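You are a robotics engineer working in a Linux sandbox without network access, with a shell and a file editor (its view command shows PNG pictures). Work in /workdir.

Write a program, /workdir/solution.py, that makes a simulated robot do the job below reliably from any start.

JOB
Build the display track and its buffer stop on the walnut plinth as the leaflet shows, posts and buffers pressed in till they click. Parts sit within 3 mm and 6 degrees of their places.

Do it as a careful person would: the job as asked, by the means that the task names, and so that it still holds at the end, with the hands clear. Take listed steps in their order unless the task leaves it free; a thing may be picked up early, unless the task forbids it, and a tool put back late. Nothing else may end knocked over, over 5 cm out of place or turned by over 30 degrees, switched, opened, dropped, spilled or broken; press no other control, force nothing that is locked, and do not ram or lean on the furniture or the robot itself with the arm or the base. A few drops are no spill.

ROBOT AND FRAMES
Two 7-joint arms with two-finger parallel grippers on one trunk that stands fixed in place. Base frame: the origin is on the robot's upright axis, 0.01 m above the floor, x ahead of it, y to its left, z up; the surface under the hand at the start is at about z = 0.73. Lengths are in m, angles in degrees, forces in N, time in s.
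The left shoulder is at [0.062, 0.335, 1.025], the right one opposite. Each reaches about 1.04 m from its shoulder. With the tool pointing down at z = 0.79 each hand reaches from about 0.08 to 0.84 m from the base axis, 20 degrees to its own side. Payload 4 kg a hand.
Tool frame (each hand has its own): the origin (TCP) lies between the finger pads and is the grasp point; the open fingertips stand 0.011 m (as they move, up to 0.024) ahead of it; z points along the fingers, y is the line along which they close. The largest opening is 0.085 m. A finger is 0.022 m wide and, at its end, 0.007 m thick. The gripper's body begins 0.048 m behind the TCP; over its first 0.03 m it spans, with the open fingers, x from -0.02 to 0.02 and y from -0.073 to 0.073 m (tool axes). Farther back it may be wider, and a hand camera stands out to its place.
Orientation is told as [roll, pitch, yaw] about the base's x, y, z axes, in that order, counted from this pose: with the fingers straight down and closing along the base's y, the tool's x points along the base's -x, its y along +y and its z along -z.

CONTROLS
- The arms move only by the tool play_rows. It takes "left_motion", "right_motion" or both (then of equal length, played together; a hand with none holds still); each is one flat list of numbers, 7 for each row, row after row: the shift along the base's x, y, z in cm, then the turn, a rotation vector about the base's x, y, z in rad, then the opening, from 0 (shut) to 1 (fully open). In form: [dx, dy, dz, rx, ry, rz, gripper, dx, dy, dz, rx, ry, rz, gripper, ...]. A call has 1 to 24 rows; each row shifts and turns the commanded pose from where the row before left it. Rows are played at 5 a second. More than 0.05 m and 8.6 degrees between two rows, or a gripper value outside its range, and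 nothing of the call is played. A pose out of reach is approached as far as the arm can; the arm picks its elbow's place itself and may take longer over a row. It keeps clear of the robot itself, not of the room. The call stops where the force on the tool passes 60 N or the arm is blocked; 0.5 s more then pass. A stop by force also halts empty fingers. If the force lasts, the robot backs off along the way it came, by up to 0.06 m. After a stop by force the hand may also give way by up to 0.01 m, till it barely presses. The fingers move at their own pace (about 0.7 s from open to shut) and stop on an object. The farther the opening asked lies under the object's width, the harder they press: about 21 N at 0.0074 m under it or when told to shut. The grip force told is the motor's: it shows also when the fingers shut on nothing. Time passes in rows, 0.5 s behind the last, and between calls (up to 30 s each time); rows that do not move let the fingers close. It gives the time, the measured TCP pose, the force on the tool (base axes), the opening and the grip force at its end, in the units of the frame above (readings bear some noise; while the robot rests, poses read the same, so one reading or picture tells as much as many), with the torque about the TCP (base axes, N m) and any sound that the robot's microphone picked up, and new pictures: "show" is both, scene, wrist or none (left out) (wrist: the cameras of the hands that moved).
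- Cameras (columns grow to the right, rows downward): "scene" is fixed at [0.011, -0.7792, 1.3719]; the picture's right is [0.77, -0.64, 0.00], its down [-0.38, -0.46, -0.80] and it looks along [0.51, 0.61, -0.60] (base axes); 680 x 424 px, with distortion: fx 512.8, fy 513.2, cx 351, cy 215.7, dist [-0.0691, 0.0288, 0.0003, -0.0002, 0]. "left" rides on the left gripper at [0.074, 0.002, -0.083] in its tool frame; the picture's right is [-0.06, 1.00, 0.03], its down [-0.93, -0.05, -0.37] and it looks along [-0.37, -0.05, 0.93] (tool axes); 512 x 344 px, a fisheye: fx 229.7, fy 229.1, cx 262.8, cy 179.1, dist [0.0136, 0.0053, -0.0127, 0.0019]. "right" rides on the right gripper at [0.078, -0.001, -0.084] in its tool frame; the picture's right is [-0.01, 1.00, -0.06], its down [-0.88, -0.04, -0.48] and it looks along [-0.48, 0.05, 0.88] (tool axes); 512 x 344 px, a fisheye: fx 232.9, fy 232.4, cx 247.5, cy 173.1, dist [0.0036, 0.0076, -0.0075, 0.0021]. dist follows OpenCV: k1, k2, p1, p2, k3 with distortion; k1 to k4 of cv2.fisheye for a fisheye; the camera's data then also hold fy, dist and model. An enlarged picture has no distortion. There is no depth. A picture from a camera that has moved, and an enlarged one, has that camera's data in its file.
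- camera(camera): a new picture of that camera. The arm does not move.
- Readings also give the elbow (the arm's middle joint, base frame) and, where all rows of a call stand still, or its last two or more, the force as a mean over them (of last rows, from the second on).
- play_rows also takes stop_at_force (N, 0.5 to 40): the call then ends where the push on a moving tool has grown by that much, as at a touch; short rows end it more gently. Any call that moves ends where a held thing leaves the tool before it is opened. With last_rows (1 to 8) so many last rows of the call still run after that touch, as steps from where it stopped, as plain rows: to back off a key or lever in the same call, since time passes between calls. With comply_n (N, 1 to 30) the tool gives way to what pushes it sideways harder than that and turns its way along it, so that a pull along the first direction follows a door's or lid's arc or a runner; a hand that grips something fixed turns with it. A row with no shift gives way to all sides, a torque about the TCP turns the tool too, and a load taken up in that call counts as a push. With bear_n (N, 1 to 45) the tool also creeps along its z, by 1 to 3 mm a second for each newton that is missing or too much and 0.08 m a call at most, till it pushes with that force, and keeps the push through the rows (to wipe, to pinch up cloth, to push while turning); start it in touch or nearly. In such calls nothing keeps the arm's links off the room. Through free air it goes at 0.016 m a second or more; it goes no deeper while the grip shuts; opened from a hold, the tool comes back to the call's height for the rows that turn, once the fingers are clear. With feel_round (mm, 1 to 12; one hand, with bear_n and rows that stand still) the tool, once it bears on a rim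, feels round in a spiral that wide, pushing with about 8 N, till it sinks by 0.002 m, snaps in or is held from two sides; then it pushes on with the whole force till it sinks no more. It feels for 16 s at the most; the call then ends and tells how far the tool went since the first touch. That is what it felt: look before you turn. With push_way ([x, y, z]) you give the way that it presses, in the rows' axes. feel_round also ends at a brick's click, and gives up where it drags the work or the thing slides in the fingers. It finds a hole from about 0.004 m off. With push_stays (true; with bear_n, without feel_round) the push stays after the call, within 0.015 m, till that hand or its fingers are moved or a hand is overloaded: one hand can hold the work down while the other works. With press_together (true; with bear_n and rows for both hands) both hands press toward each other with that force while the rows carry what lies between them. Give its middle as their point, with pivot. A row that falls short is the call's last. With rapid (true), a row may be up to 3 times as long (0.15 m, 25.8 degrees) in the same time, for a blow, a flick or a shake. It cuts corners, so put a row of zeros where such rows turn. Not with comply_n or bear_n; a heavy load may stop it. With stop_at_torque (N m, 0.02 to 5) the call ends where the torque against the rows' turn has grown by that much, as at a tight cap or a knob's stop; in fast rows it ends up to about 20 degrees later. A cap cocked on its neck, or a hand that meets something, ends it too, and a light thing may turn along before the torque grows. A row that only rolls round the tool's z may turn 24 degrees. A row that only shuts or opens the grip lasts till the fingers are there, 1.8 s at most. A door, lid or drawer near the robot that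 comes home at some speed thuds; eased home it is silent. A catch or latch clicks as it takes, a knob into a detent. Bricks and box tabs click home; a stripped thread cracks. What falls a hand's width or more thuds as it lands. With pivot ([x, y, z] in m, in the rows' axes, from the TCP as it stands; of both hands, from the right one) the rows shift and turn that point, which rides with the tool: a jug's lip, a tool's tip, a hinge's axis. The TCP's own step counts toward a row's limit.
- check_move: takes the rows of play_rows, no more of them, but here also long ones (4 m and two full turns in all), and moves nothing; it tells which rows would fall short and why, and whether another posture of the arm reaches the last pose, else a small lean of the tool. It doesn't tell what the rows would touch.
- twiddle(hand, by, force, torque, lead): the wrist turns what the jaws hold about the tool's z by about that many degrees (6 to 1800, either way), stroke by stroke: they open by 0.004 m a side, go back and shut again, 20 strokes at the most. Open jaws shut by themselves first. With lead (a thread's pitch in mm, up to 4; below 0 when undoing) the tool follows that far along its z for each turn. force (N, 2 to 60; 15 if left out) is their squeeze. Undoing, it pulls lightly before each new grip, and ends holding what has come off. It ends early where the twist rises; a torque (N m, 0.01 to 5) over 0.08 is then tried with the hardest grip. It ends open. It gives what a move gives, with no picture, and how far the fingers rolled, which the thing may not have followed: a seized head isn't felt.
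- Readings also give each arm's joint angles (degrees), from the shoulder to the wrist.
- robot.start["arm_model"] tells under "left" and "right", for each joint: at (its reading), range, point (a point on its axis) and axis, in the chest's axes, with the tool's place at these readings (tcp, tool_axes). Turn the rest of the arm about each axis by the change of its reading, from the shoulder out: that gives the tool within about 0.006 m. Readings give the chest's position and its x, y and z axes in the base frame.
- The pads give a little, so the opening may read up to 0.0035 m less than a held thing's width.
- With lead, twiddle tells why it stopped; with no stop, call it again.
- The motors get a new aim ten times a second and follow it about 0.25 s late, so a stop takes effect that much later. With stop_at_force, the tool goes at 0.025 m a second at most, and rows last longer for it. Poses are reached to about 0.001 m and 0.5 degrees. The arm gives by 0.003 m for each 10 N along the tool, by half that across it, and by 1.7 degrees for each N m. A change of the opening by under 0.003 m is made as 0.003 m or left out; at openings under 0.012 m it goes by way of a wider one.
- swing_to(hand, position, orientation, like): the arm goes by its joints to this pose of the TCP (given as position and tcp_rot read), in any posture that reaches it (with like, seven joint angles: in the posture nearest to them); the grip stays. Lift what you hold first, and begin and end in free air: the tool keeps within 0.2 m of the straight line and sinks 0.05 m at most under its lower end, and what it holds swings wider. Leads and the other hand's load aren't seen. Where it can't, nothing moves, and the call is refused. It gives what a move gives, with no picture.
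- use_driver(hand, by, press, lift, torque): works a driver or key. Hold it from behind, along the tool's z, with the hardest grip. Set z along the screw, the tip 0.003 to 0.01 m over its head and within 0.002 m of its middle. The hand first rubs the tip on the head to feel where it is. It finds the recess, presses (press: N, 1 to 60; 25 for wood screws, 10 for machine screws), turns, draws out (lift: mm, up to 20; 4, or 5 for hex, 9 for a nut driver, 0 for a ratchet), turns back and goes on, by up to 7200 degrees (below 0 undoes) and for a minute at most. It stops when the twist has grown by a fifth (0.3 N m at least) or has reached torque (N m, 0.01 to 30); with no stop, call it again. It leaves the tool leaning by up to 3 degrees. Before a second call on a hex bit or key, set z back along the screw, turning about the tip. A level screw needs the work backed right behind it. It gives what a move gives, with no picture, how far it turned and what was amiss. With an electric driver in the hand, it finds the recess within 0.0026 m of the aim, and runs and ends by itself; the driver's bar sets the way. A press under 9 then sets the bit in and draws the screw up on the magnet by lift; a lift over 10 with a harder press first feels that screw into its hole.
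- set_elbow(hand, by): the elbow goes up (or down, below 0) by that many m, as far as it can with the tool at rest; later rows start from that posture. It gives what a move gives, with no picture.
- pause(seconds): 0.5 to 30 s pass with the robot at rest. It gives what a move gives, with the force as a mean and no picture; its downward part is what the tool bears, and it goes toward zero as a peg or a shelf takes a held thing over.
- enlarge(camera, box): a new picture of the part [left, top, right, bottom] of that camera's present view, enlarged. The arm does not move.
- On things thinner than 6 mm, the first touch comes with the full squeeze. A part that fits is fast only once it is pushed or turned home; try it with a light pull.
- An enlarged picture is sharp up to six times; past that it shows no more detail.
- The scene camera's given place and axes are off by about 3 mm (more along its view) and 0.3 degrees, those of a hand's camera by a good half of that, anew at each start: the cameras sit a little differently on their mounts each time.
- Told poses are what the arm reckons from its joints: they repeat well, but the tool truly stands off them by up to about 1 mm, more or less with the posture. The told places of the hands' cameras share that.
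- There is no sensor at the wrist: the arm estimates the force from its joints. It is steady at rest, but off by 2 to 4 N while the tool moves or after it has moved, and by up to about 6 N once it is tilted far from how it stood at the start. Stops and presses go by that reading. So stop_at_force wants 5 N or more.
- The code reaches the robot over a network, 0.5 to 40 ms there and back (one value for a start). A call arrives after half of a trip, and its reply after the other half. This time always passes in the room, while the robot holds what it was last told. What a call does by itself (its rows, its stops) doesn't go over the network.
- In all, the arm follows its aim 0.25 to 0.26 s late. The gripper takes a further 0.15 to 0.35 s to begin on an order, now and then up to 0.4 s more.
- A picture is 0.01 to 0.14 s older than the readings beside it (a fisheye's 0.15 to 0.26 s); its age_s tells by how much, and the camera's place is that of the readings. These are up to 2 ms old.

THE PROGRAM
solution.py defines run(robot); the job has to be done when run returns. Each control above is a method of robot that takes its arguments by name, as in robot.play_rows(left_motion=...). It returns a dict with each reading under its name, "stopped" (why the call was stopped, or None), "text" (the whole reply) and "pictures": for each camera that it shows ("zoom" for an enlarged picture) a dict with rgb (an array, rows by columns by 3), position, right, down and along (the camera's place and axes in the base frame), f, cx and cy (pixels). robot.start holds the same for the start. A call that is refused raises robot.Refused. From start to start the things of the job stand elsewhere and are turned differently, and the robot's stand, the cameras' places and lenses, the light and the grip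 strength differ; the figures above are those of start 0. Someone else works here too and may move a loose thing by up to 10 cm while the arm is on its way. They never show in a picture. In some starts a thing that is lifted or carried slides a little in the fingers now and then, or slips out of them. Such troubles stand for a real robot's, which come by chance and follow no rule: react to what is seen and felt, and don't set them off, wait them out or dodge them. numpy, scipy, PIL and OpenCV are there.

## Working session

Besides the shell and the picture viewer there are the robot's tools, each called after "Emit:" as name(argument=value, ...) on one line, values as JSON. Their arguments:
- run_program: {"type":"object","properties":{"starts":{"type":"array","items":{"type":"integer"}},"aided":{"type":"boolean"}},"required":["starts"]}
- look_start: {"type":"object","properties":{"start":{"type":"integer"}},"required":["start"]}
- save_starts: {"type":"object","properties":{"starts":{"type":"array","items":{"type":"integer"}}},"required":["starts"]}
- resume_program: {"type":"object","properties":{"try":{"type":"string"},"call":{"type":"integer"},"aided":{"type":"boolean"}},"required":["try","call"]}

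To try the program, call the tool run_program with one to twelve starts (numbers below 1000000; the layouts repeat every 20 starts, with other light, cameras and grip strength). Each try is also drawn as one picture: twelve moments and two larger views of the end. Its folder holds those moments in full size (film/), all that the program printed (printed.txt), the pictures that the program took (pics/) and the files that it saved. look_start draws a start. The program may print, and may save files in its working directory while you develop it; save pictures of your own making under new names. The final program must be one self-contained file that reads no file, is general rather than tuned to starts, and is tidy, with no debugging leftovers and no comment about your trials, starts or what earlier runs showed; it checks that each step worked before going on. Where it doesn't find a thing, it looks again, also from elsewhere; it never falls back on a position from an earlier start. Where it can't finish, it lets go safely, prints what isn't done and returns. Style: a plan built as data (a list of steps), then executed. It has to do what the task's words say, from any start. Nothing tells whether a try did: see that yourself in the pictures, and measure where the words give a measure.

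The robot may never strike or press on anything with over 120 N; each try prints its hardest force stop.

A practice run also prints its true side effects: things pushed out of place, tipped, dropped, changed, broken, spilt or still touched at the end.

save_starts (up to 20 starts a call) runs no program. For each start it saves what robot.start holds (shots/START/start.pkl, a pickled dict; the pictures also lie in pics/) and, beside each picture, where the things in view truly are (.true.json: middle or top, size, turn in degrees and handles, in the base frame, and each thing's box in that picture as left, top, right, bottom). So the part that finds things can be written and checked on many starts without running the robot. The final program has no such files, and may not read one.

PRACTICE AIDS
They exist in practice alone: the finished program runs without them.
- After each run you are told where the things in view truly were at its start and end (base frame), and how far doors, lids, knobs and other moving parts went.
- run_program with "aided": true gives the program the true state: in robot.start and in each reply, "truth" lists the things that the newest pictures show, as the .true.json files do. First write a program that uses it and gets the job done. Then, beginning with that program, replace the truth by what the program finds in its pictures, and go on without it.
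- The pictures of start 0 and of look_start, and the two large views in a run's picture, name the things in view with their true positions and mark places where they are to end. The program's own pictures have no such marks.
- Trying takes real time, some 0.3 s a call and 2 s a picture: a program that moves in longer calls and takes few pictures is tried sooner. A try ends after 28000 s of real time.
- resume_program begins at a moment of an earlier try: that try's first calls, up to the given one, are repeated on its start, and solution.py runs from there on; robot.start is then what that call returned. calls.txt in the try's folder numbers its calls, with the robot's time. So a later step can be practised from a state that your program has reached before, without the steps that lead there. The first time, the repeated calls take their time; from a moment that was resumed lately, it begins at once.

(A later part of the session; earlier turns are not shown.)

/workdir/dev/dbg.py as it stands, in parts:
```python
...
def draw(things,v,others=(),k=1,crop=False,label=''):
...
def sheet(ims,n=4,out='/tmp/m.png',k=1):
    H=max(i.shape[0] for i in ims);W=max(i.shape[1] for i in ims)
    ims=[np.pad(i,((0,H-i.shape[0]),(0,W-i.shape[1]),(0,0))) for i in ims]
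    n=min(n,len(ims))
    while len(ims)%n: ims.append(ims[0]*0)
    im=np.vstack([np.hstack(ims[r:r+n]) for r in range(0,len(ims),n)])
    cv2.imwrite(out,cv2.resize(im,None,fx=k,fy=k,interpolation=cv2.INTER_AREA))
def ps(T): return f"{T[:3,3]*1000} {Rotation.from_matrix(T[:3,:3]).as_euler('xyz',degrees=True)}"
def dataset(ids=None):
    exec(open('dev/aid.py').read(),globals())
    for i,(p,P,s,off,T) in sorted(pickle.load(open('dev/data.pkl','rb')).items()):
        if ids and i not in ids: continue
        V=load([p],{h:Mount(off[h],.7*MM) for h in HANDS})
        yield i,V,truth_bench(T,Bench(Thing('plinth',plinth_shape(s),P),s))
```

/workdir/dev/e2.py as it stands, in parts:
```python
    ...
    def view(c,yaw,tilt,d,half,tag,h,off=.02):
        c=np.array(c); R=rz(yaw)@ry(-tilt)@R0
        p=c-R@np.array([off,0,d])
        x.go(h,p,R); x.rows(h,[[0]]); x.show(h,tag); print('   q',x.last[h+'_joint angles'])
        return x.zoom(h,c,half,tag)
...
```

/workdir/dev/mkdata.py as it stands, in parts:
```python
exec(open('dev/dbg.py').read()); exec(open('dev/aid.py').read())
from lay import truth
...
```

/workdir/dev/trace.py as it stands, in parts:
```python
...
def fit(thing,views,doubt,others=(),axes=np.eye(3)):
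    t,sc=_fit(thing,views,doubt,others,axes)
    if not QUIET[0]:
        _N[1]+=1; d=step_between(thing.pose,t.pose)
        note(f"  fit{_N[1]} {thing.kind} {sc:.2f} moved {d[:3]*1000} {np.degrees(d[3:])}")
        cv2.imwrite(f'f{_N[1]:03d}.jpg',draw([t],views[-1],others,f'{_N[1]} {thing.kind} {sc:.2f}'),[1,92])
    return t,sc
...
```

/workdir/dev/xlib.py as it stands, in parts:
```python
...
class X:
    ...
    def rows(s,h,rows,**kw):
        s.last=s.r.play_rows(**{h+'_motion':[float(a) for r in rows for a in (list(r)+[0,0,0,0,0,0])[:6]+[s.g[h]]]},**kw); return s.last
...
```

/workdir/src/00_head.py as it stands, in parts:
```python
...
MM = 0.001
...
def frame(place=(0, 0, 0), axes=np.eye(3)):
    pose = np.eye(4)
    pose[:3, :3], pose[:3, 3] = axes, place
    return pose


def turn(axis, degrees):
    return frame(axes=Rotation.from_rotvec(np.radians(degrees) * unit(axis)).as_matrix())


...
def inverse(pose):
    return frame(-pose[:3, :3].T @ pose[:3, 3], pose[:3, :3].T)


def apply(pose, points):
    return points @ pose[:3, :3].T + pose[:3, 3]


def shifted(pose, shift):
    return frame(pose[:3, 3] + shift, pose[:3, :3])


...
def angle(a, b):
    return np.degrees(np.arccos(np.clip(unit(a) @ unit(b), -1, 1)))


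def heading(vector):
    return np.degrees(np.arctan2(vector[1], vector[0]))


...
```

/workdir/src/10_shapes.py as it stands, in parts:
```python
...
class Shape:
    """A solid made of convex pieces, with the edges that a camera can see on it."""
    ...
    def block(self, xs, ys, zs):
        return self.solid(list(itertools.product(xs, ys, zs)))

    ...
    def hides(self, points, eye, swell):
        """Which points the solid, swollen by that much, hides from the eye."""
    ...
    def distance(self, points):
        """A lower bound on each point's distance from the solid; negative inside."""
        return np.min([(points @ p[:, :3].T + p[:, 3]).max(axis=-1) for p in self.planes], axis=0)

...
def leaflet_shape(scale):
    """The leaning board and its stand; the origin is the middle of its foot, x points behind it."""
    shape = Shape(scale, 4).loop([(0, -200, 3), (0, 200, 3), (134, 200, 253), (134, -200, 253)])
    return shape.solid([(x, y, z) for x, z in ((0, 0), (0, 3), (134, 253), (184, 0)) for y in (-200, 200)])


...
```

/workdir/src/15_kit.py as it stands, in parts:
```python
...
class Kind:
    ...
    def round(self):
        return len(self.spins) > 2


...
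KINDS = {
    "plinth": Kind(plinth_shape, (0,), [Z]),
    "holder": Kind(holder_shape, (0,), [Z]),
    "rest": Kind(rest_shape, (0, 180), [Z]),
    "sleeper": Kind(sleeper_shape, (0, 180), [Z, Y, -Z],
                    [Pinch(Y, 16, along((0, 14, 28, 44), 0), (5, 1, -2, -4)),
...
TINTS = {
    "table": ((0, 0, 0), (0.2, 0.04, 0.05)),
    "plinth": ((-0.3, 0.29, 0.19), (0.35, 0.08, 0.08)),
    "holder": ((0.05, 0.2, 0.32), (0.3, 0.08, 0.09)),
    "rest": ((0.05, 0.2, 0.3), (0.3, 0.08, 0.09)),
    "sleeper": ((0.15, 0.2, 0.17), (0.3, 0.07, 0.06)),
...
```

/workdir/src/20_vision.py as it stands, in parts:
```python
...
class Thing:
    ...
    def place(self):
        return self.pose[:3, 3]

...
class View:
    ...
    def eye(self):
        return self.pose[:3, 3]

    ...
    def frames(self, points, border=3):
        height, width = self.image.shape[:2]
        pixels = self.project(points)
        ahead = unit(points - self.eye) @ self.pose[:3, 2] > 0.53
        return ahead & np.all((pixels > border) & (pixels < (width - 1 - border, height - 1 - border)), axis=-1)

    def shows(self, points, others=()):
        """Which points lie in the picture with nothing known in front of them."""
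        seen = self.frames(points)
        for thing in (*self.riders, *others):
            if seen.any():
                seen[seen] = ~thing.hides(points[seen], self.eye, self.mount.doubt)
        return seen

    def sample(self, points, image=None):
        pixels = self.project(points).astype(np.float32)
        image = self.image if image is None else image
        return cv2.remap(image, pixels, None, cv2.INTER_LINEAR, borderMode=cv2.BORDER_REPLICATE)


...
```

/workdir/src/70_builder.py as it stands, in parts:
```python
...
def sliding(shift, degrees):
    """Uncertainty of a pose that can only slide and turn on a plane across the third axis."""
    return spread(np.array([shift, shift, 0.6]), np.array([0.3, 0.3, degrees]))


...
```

View /tmp/m.png

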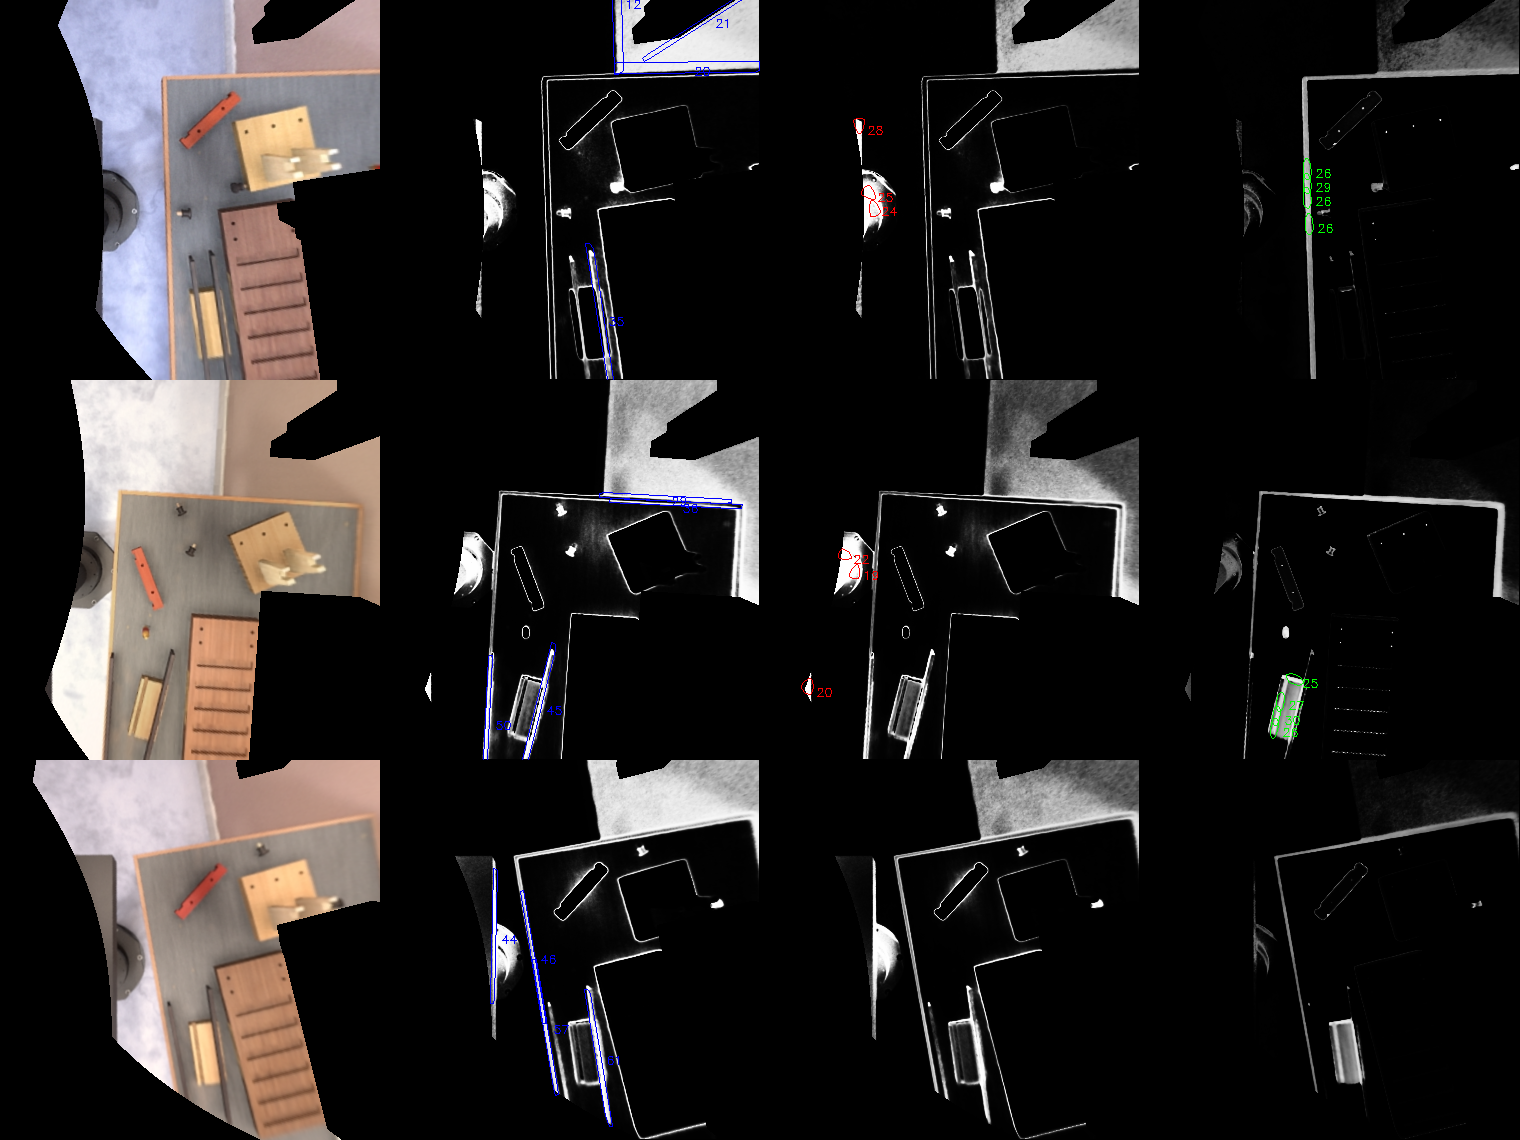

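```bash
cd /workdir && cat > src/60_search.py <<'E'
# --------------------------------------------------------------------------
# Searching: where in a picture a kind of thing may lie
# --------------------------------------------------------------------------

def resting(shape, up):
    """The pose of a shape that lies at the origin with that side up."""
    pose = turn(np.cross(up, Z) if up[2] > -1 else X, angle(up, Z))
    corners = apply(pose, shape.corners)
    low, high = corners.min(axis=0), corners.max(axis=0)
    return shifted(pose, -np.r_[(low + high)[:2] / 2, low[2]])


def thinned(rows, count):
    return rows[np.linspace(0, len(rows) - 1, min(count, len(rows))).astype(int)]


def stencil(shape, pose):
    """For a resting shape: points inside it, points round it, and its edges as seen from above."""
    above = apply(inverse(pose), 0.3 * Z)
    rim, tangents = shape.edges(above)
    tangents = tangents @ pose[:3, :3].T
    keep = thinned(np.flatnonzero(~shape.hides(rim, above, -0.05 * MM) & (np.abs(tangents[:, 2]) < 0.5)), 70)
    x, y, top = apply(pose, shape.corners).max(axis=0)
    sides = [(a, b) for a in (-1, 1) for b in (-0.8, -0.3, 0, 0.3, 0.8)]
    moat = [((x + 10 * MM) * a, (y + 10 * MM) * b, top / 2) for a, b in sides + [side[::-1] for side in sides]]
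    return apply(pose, shape.core()), np.array(moat), apply(pose, rim[keep]), tangents[keep]


class Chart:
    """A view laid flat on the table: the colour and the edge in each of its cells."""
    CELL, SIZE = 2 * MM, 480

    def __init__(self, view, table, known=()):
        self.eye, self.height = view.eye, table.place[2]
        steps = (np.arange(self.SIZE) - self.SIZE / 2) * self.CELL
        self.grid = np.dstack([*np.meshgrid(self.eye[0] + steps, self.eye[1] + steps),
                               np.full((self.SIZE, self.SIZE), self.height)])
        screens = view.riders + [thing for thing in known if thing.kind not in TINTS]
        self.open = view.frames(self.grid) & ~self.covered_by(screens)
        self.outside = table.distance(self.grid - 40 * MM * Z)
        shades = np.log(view.sample(self.grid) + 8)
        bare = self.open & (self.outside < -20 * MM) & ~self.covered_by(known)
        shades -= commonest(shades[bare if bare.sum() > 500 else self.open])
        self.tints = np.dstack([shades.mean(axis=2), -np.diff(shades, axis=2)])
        self.expected = 0.5 + self.likelihood("table") + self.likelihood("trim") * (self.outside > -14 * MM)
        for kind in TINTS.keys() & {thing.kind for thing in known}:
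            self.expected += 3 * self.likelihood(kind) * self.covered_by([t for t in known if t.kind == kind])
        slope = cv2.Scharr(shades, -1, 1, 0) / 32 + 1j * cv2.Scharr(shades, -1, 0, 1) / 32
        edges = (slope ** 2).sum(axis=2) * self.open
        edges /= np.abs(edges) + 0.07 ** 2
        self.edges = cv2.GaussianBlur(edges.real, (0, 0), 1) + 1j * cv2.GaussianBlur(edges.imag, (0, 0), 1)

    def zoom(self, heights):
        """Cells to a metre, for things that far above the table."""
        drop = self.eye[2] - self.height
        return (drop / self.CELL / np.maximum(drop - heights, 5 * MM)).astype(np.float32)

    def read(self, layer, spots, offsets):
        """The layer's values where these offsets from each spot on the table are seen."""
        spots, offsets = (spots - self.eye).astype(np.float32), offsets.astype(np.float32)
        column, row = (np.clip((spots[:, k, None] + offsets[:, k]) * self.zoom(offsets[:, 2]) + (self.SIZE + 1) / 2,
                               0, self.SIZE - 1).astype(np.int32) for k in (0, 1))
        return layer.take(row * self.SIZE + column)

    def covered_by(self, things):
        mask = np.zeros((self.SIZE, self.SIZE), np.uint8)
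        for corners in (apply(thing.pose, piece) for thing in things for piece in thing.shape.pieces):
            cells = (corners - self.eye)[:, :2] * self.zoom(corners[:, 2:] - self.height) + (self.SIZE + 1) / 2
            cv2.fillConvexPoly(mask, cv2.convexHull(cells.astype(np.int32)), 1)
        return cv2.dilate(mask, None) > 0

    def likelihood(self, kind):
        mean, scatter = np.float32(TINTS[kind])
        return np.exp(-0.5 * (((self.tints - mean) / scatter) ** 2).sum(axis=2)) / np.prod(scatter)

    def chance(self, kind):
        """How surely each cell's colour is that of a thing of that kind not known so far."""
        likelihood = self.likelihood(kind)
        return np.pad((self.open * likelihood / (likelihood + self.expected))[1:-1, 1:-1], 1)

    def candidates(self, kind, shape, count):
        """The likeliest things of that kind lying flat on the table, each with its merit."""
        chance, found = self.chance(kind), []
        places = self.grid[::2, ::2][self.outside[::2, ::2] < 15 * MM]
        for up in KINDS[kind].ups:
            pose = resting(shape, up)
            core, moat, rim, tangents = stencil(shape, pose)
            promise = self.read(cv2.dilate(cv2.blur(chance, (3, 3)), None), places, core[:1] * 0 + core.mean(axis=0))
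            spots = thinned(places[promise[:, 0] > 0.3], 6000)
            pace = min(30, np.degrees(6 * MM / np.linalg.norm(rim[:, :2], axis=1).max()))
            for yaw in np.arange(0, 180 if len(KINDS[kind].spins) == 2 else 360, pace):
                spin = turn(Z, yaw)
                merits = self.read(chance, spots, apply(spin, core)).mean(axis=1)
                best = np.argsort(-merits)[:1000]
                across = -(apply(spin, tangents) @ (1, -1j, 0)) ** 2
                edge = (self.read(self.edges, spots[best], apply(spin, rim)) @ across).real / len(rim)
                merits = merits[best] * edge * (1 - self.read(chance, spots[best], apply(spin, moat)).mean(axis=1)) ** 2
                found += [(merits[k], spots[best[k]], spin @ pose) for k in np.argsort(-merits)[:60]]
        found.sort(key=lambda entry: -entry[0])
        chosen = []
        while found and len(chosen) < count:
            merit, spot, pose = found[0]
            thing = Thing(kind, shape, shifted(pose, spot))
            chosen.append((merit, thing))
            gaps = thing.distance(np.array([entry[1] for entry in found]) + thing.middle - spot)
            found = [entry for entry, gap in zip(found, gaps) if gap > 9 * MM]
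        return chosen

    def trim(self):
        """Cells that may lie on the table's wooden trim: their places, and their edges weighted by colour."""
        beside_table = cv2.dilate(np.minimum(self.chance("table") * 2.2, 1), None, iterations=4)
        weights = self.chance("trim") * beside_table
        return self.grid[weights > 0.2], (weights * self.edges)[weights > 0.2]


def commonest(colours):
    """The colour round which most of the colours cluster."""
    colours = thinned(colours, 600)
    tints = np.column_stack([colours.mean(axis=1), np.diff(colours, axis=1)]) / TINTS["table"][1]
    near = np.linalg.norm(tints[:, None] - tints, axis=2) < 1.5
    return np.median(colours[near[near.sum(axis=1).argmax()]], axis=0)


def facing(plinth):
    """A frame at the plinth whose x points across it, away from the robot."""
    return frame(plinth.place) @ turn(Z, heading(plinth.pose[:3, 0]) % 180 - 90)


def find_table(charts, plinth):
    """The table, placed by the trim along its front and along its right end."""
    places, edges = (np.concatenate(column) for column in zip(*(chart.trim() for chart in charts)))
    options = []
    for yaw in np.arange(-14, 14, 0.25):
        pose = facing(plinth) @ turn(Z, yaw)
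        pose[2, 3], corner, total = charts[0].height, np.zeros(3), 0
        for k, nearest in ((0, 60), (1, 160)):
            weights = np.maximum((edges * (pose[:3, k] @ (1, -1j, 0)) ** 2).real, 0)
            offsets = np.arange(nearest, 700) * MM
            votes = np.histogram((pose[:3, 3] - places) @ pose[:3, k], offsets, weights=weights)[0]
            votes = np.convolve(votes, np.hanning(14), "same")
            corner[k], total = -offsets[votes.argmax()] - 5 * MM, total + votes.max()
        options.append((total, pose @ frame(corner)))
    return Thing("table", TABLE, max(options, key=lambda option: option[0])[1])


E
python3 - <<'E'
s=open('src/15_kit.py').read()
s=s.replace('''    "plinth": ((-0.3''','''    "trim": ((0.1, 0.22, 0.25), (0.3, 0.09, 0.11)),
    "plinth": ((-0.3''')
open('src/15_kit.py','w').write(s)
s=open('src/10_shapes.py').read()
s=s.replace('''PEG = [''','''TABLE = Shape().block((0, 480), (0, 2000), (-200, 0))
PEG = [''')
open('src/10_shapes.py','w').write(s)
E
cat > /tmp/a.py <<'E'
exec(open('dev/dbg.py').read())
ims=[];TT={}
for i,V,b in dataset():
    t0=time.time(); guess=Thing('table',Shape().block((330,720),(-400,400),(-200,0)),frame((0,0,b.height)))
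    chs=[Chart(V[t],guess) for t in ['left_first','right_first']]
    tb=find_table(chs,b.plinth); TT[i]=tb.pose; print(i,ps(inverse(tb.pose)@b.plinth.pose),time.time()-t0)
    g=np.dstack([*np.meshgrid(np.arange(.54,-.06,-.002),np.arange(1.3,-.06,-.002),indexing='ij')]); g=apply(tb.pose,np.dstack([g,g[...,0]*0]))
    acc=0;w=1e-9
    for t in ['left_s0','left_s1','right_s0','right_s1','left_s2']:
        v=V[t]; ww=v.shows(g.reshape(-1,3)).reshape(g.shape[:2])*np.exp(-np.linalg.norm(g-v.eye,axis=2)*30); acc=acc+v.sample(g)*ww[...,None]; w=w*1+ww
    im=(acc/w[...,None])[:,:,::-1].astype(np.uint8).copy(); cv2.rectangle(im,(-5,30),(650,270),(0,255,0)); cv2.putText(im,str(i),(3,14),0,.5,(0,255,255)); ims.append(im)
sheet(ims,3,k=.8); pickle.dump(TT,open('dev/tables.pkl','wb'))
E
time python3 - < /tmp/a.py
```

```text
0 [196.   437.    21.16] [ -0.01   0.01 -96.75] 0.4929492473602295
2 [217.   460.    20.79] [  0.1    0.01 -92.5 ] 0.445328950881958
3 [210.   450.    20.21] [  0.1    0.04 -85.5 ] 0.47568511962890625
4 [209.   406.    20.12] [  0.11   0.02 -87.  ] 0.4729189872741699
6 [223.   396.    18.59] [  0.06   0.07 -89.5 ] 0.5286893844604492
7 [195.   439.    20.94] [ -0.01   0.07 -97.  ] 0.47406005859375
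10 [211.   497.    19.21] [ 0.07  0.04 94.5 ] 0.4779469966888428
11 [204.   183.    21.49] [  0.02  -0.05 -88.5 ] 0.5556046962738037
14 [199.   403.    19.39] [ -0.02   0.09 -94.5 ] 0.5397119522094727
16 [221.   490.    19.09] [  0.08  -0.02 -88.  ] 0.45457029342651367
17 [180.   445.    18.77] [  0.09   0.02 -88.25] 0.43355798721313477
25 [202.   409.    19.06] [  0.05   0.02 -87.25] 0.43904709815979004
real	0m18.457s
user	0m29.726s
sys	0m0.537s
```

View /tmp/m.png

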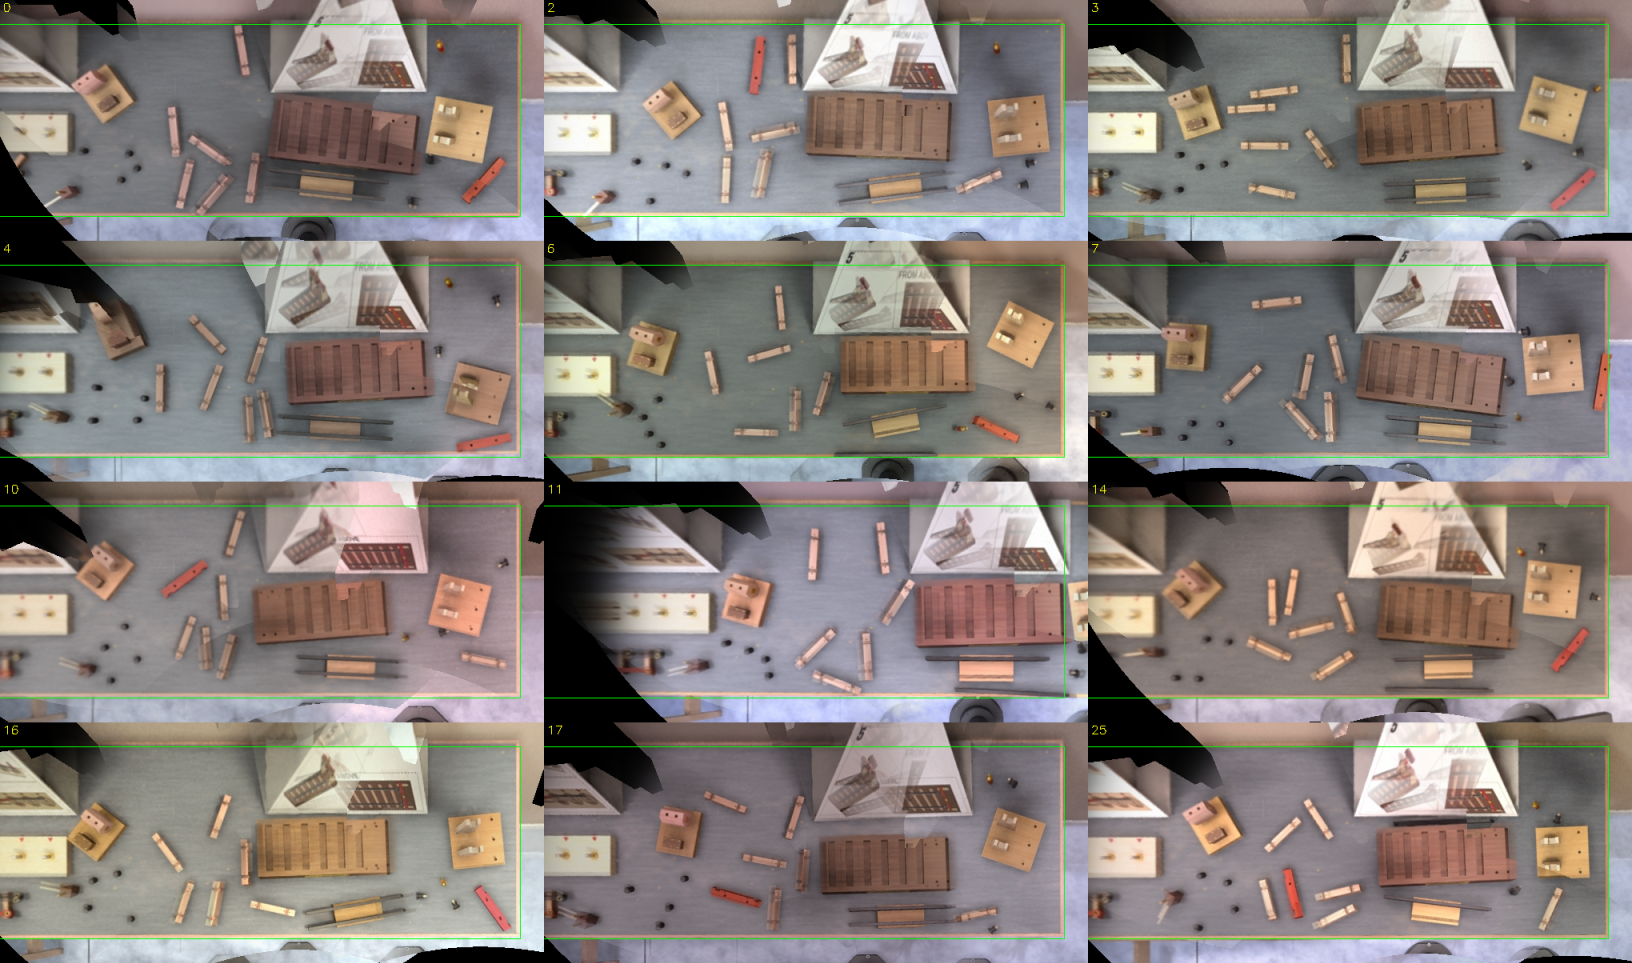

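```bash
cd /workdir && python3 - <<'E'
s=open('src/60_search.py').read()
a=s.index('        beside_table ='); b=s.index('        return self.grid[weights')
s=s[:a]+'''        trim, table = self.likelihood("trim"), self.likelihood("table")
        trim, table = (self.open * likelihood / (trim + table + 2) for likelihood in (trim, table))
        strips = cv2.morphologyEx(trim, cv2.MORPH_TOPHAT, np.ones((7, 7), np.uint8))
        weights = strips * cv2.dilate(table, None, iterations=4)
'''+s[b:]
s+='''def find_leaflet(views, table, plinth):
    """The leaflet, which stands behind the plinth, or None."""
    y = apply(inverse(table.pose), plinth.place)[1]
    options = []
    for scale, aside in itertools.product((0.95, 0.975, 1, 1.025, 1.05), (-60, -20, 20, 60)):
        shape = leaflet_shape(scale)
        pose = table.pose @ frame((TABLE.corners[:, 0].max() - shape.corners[:, 0].max(), y + aside * MM, 0))
        options.append(fit(Thing("leaflet", shape, pose), views, sliding(14, 1), [plinth], table.pose[:3, :3]))
    leaflet, score = max(options, key=lambda option: option[1])
    print([round(o[1],2) for o in options])
    return leaflet if score > 0.3 else None


'''
open('src/60_search.py','w').write(s)
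s=open('src/10_shapes.py').read()
s=s.replace('(0, 480), (0, 2000)','(0, 490), (0, 2000)')
open('src/10_shapes.py','w').write(s)
E
cat > /tmp/a.py <<'E'
exec(open('dev/dbg.py').read())
ims=[];TT={}
for i,V,b in dataset():
    t0=time.time(); guess=Thing('table',Shape().block((330,720),(-400,400),(-200,0)),frame((0,0,b.height)))
    chs=[Chart(V[t],guess) for t in ['left_first','right_first']]
    tb=find_table(chs,b.plinth)
    lf=find_leaflet([V[t] for t in ['left_first','right_first','left_s2','right_s2','left_s1','right_s1']],tb,b.plinth)
    TT[i]=tb.pose,lf.pose,lf.shape.size*1000; print(i,ps(inverse(tb.pose)@b.plinth.pose),ps(inverse(tb.pose)@lf.pose),lf.shape.size*1000,round(b.scale,3),time.time()-t0)
    ims.append(draw([lf],V['right_s1'],label=str(i)))
sheet(ims,3,k=1); pickle.dump(TT,open('dev/tables.pkl','wb'))
E
time python3 - < /tmp/a.py
```

```text
[np.float64(0.51), np.float64(0.7), np.float64(0.58), np.float64(0.48), np.float64(0.51), np.float64(0.76), np.float64(0.66), np.float64(0.48), np.float64(0.53), np.float64(0.78), np.float64(0.78), np.float64(0.47), np.float64(0.53), np.float64(0.75), np.float64(0.75), np.float64(0.45), np.float64(0.53), np.float64(0.76), np.float64(0.77), np.float64(0.47)]
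0 [196.   438.    21.16] [ -0.01   0.01 -96.75] [309.26 432.32   0.52] [0.26 0.14 0.2 ] 1.0 1.058 1.4794034957885742
[np.float64(0.48), np.float64(0.7), np.float64(0.7), np.float64(0.53), np.float64(0.48), np.float64(0.75), np.float64(0.75), np.float64(0.5), np.float64(0.47), np.float64(0.74), np.float64(0.69), np.float64(0.51), np.float64(0.46), np.float64(0.76), np.float64(0.67), np.float64(0.49), np.float64(0.48), np.float64(0.74), np.float64(0.67), np.float64(0.49)]
2 [217.   459.    20.79] [  0.1    0.01 -92.5 ] [309.41 451.1    0.33] [-0.13  0.16 -1.34] 1.025 1.039 1.2684540748596191
[np.float64(0.45), np.float64(0.66), np.float64(0.66), np.float64(0.48), np.float64(0.45), np.float64(0.69), np.float64(0.51), np.float64(0.47), np.float64(0.51), np.float64(0.75), np.float64(0.51), np.float64(0.46), np.float64(0.58), np.float64(0.71), np.float64(0.53), np.float64(0.47), np.float64(0.56), np.float64(0.68), np.float64(0.52), np.float64(0.45)]
3 [209.   449.    20.21] [  0.1    0.04 -85.75] [311.59 429.79   0.43] [ 0.01  0.26 -0.2 ] 1.0 1.011 1.3188698291778564
[np.float64(0.36), np.float64(0.32), np.float64(0.43), np.float64(0.43), np.float64(0.36), np.float64(0.35), np.float64(0.46), np.float64(0.34), np.float64(0.37), np.float64(0.35), np.float64(0.51), np.float64(0.39), np.float64(0.36), np.float64(0.35), np.float64(0.52), np.float64(0.43), np.float64(0.47), np.float64(0.52), np.float64(0.75), np.float64(0.46)]
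4 [167.   407.    20.12] [  0.11   0.02 -86.  ] [267.58 437.55  -0.06] [0.21 0.12 1.34] 1.05 1.006 1.2161352634429932
[np.float64(0.48), np.float64(0.46), np.float64(0.64), np.float64(0.65), np.float64(0.47), np.float64(0.45), np.float64(0.71), np.float64(0.67), np.float64(0.49), np.float64(0.45), np.float64(0.76), np.float64(0.76), np.float64(0.48), np.float64(0.46), np.float64(0.65), np.float64(0.63), np.float64(0.48), np.float64(0.2), np.float64(0.63), np.float64(0.61)]
6 [223.   395.    18.59] [  0.06   0.07 -89.5 ] [308.53 429.46   0.47] [0.11 0.19 0.15] 1.0 0.93 1.3286337852478027
[np.float64(0.58), np.float64(0.76), np.float64(0.76), np.float64(0.54), np.float64(0.56), np.float64(0.72), np.float64(0.72), np.float64(0.52), np.float64(0.54), np.float64(0.78), np.float64(0.74), np.float64(0.55), np.float64(0.55), np.float64(0.89), np.float64(0.88), np.float64(0.54), np.float64(0.55), np.float64(0.78), np.float64(0.72), np.float64(0.52)]
7 [194.   438.    20.94] [ -0.01   0.07 -97.25] [308.94 430.37   0.39] [ 0.07  0.18 -0.19] 1.025 1.047 1.2587151527404785
[np.float64(0.75), np.float64(0.75), np.float64(0.45), np.float64(0.43), np.float64(0.69), np.float64(0.57), np.float64(0.46), np.float64(0.45), np.float64(0.7), np.float64(0.55), np.float64(0.48), np.float64(0.48), np.float64(0.78), np.float64(0.53), np.float64(0.48), np.float64(0.48), np.float64(0.69), np.float64(0.52), np.float64(0.48), np.float64(0.48)]
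10 [209.   495.    19.21] [ 0.07  0.04 94.25] [309.04 431.93   0.17] [-0.09  0.12 -0.12] 1.025 0.961 1.244741439819336
[np.float64(0.51), np.float64(0.7), np.float64(0.73), np.float64(0.54), np.float64(0.54), np.float64(0.72), np.float64(0.72), np.float64(0.55), np.float64(0.54), np.float64(0.78), np.float64(0.78), np.float64(0.55), np.float64(0.53), np.float64(0.83), np.float64(0.83), np.float64(0.57), np.float64(0.53), np.float64(0.73), np.float64(0.73), np.float64(0.59)]
11 [203.   426.    21.49] [  0.02  -0.05 -88.5 ] [307.97 429.38  -0.04] [ 0.1   0.07 -0.18] 1.025 1.075 1.3008229732513428
[np.float64(0.4), np.float64(0.41), np.float64(0.62), np.float64(0.61), np.float64(0.4), np.float64(0.39), np.float64(0.64), np.float64(0.64), np.float64(0.42), np.float64(0.41), np.float64(0.74), np.float64(0.73), np.float64(0.39), np.float64(0.4), np.float64(0.55), np.float64(0.58), np.float64(0.4), np.float64(0.4), np.float64(0.54), np.float64(0.56)]
14 [199.   402.    19.39] [ -0.02   0.09 -94.5 ] [298.36 451.26   0.24] [ 0.17  0.2  -0.75] 1.0 0.969 1.3531997203826904
[np.float64(0.81), np.float64(0.81), np.float64(0.52), np.float64(0.49), np.float64(0.75), np.float64(0.75), np.float64(0.52), np.float64(0.48), np.float64(0.78), np.float64(0.6), np.float64(0.5), np.float64(0.53), np.float64(0.82), np.float64(0.59), np.float64(0.51), np.float64(0.53), np.float64(0.75), np.float64(0.57), np.float64(0.53), np.float64(0.52)]
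16 [220.   489.    19.09] [  0.08  -0.02 -88.25] [309.06 432.86   0.39] [-0.07  0.17 -0.08] 1.025 0.954 1.3262431621551514
[np.float64(0.51), np.float64(0.71), np.float64(0.71), np.float64(0.5), np.float64(0.52), np.float64(0.7), np.float64(0.55), np.float64(0.51), np.float64(0.5), np.float64(0.72), np.float64(0.55), np.float64(0.52), np.float64(0.5), np.float64(0.76), np.float64(0.54), np.float64(0.52), np.float64(0.59), np.float64(0.74), np.float64(0.61), np.float64(0.52)]
17 [180.   444.    18.77] [  0.09   0.02 -88.25] [300.48 423.68   0.62] [-0.04  0.23  1.86] 1.025 0.939 1.3110394477844238
[np.float64(0.53), np.float64(0.63), np.float64(0.73), np.float64(0.73), np.float64(0.52), np.float64(0.63), np.float64(0.78), np.float64(0.78), np.float64(0.52), np.float64(0.54), np.float64(0.72), np.float64(0.61), np.float64(0.5), np.float64(0.55), np.float64(0.74), np.float64(0.62), np.float64(0.52), np.float64(0.61), np.float64(0.81), np.float64(0.62)]
25 [201.   409.    19.06] [  0.05   0.02 -87.5 ] [303.86 428.34   0.35] [-0.04  0.05 -0.1 ] 1.05 0.953 1.3668546676635742
real	0m16.811s
user	0m16.604s
sys	0m0.230s
```

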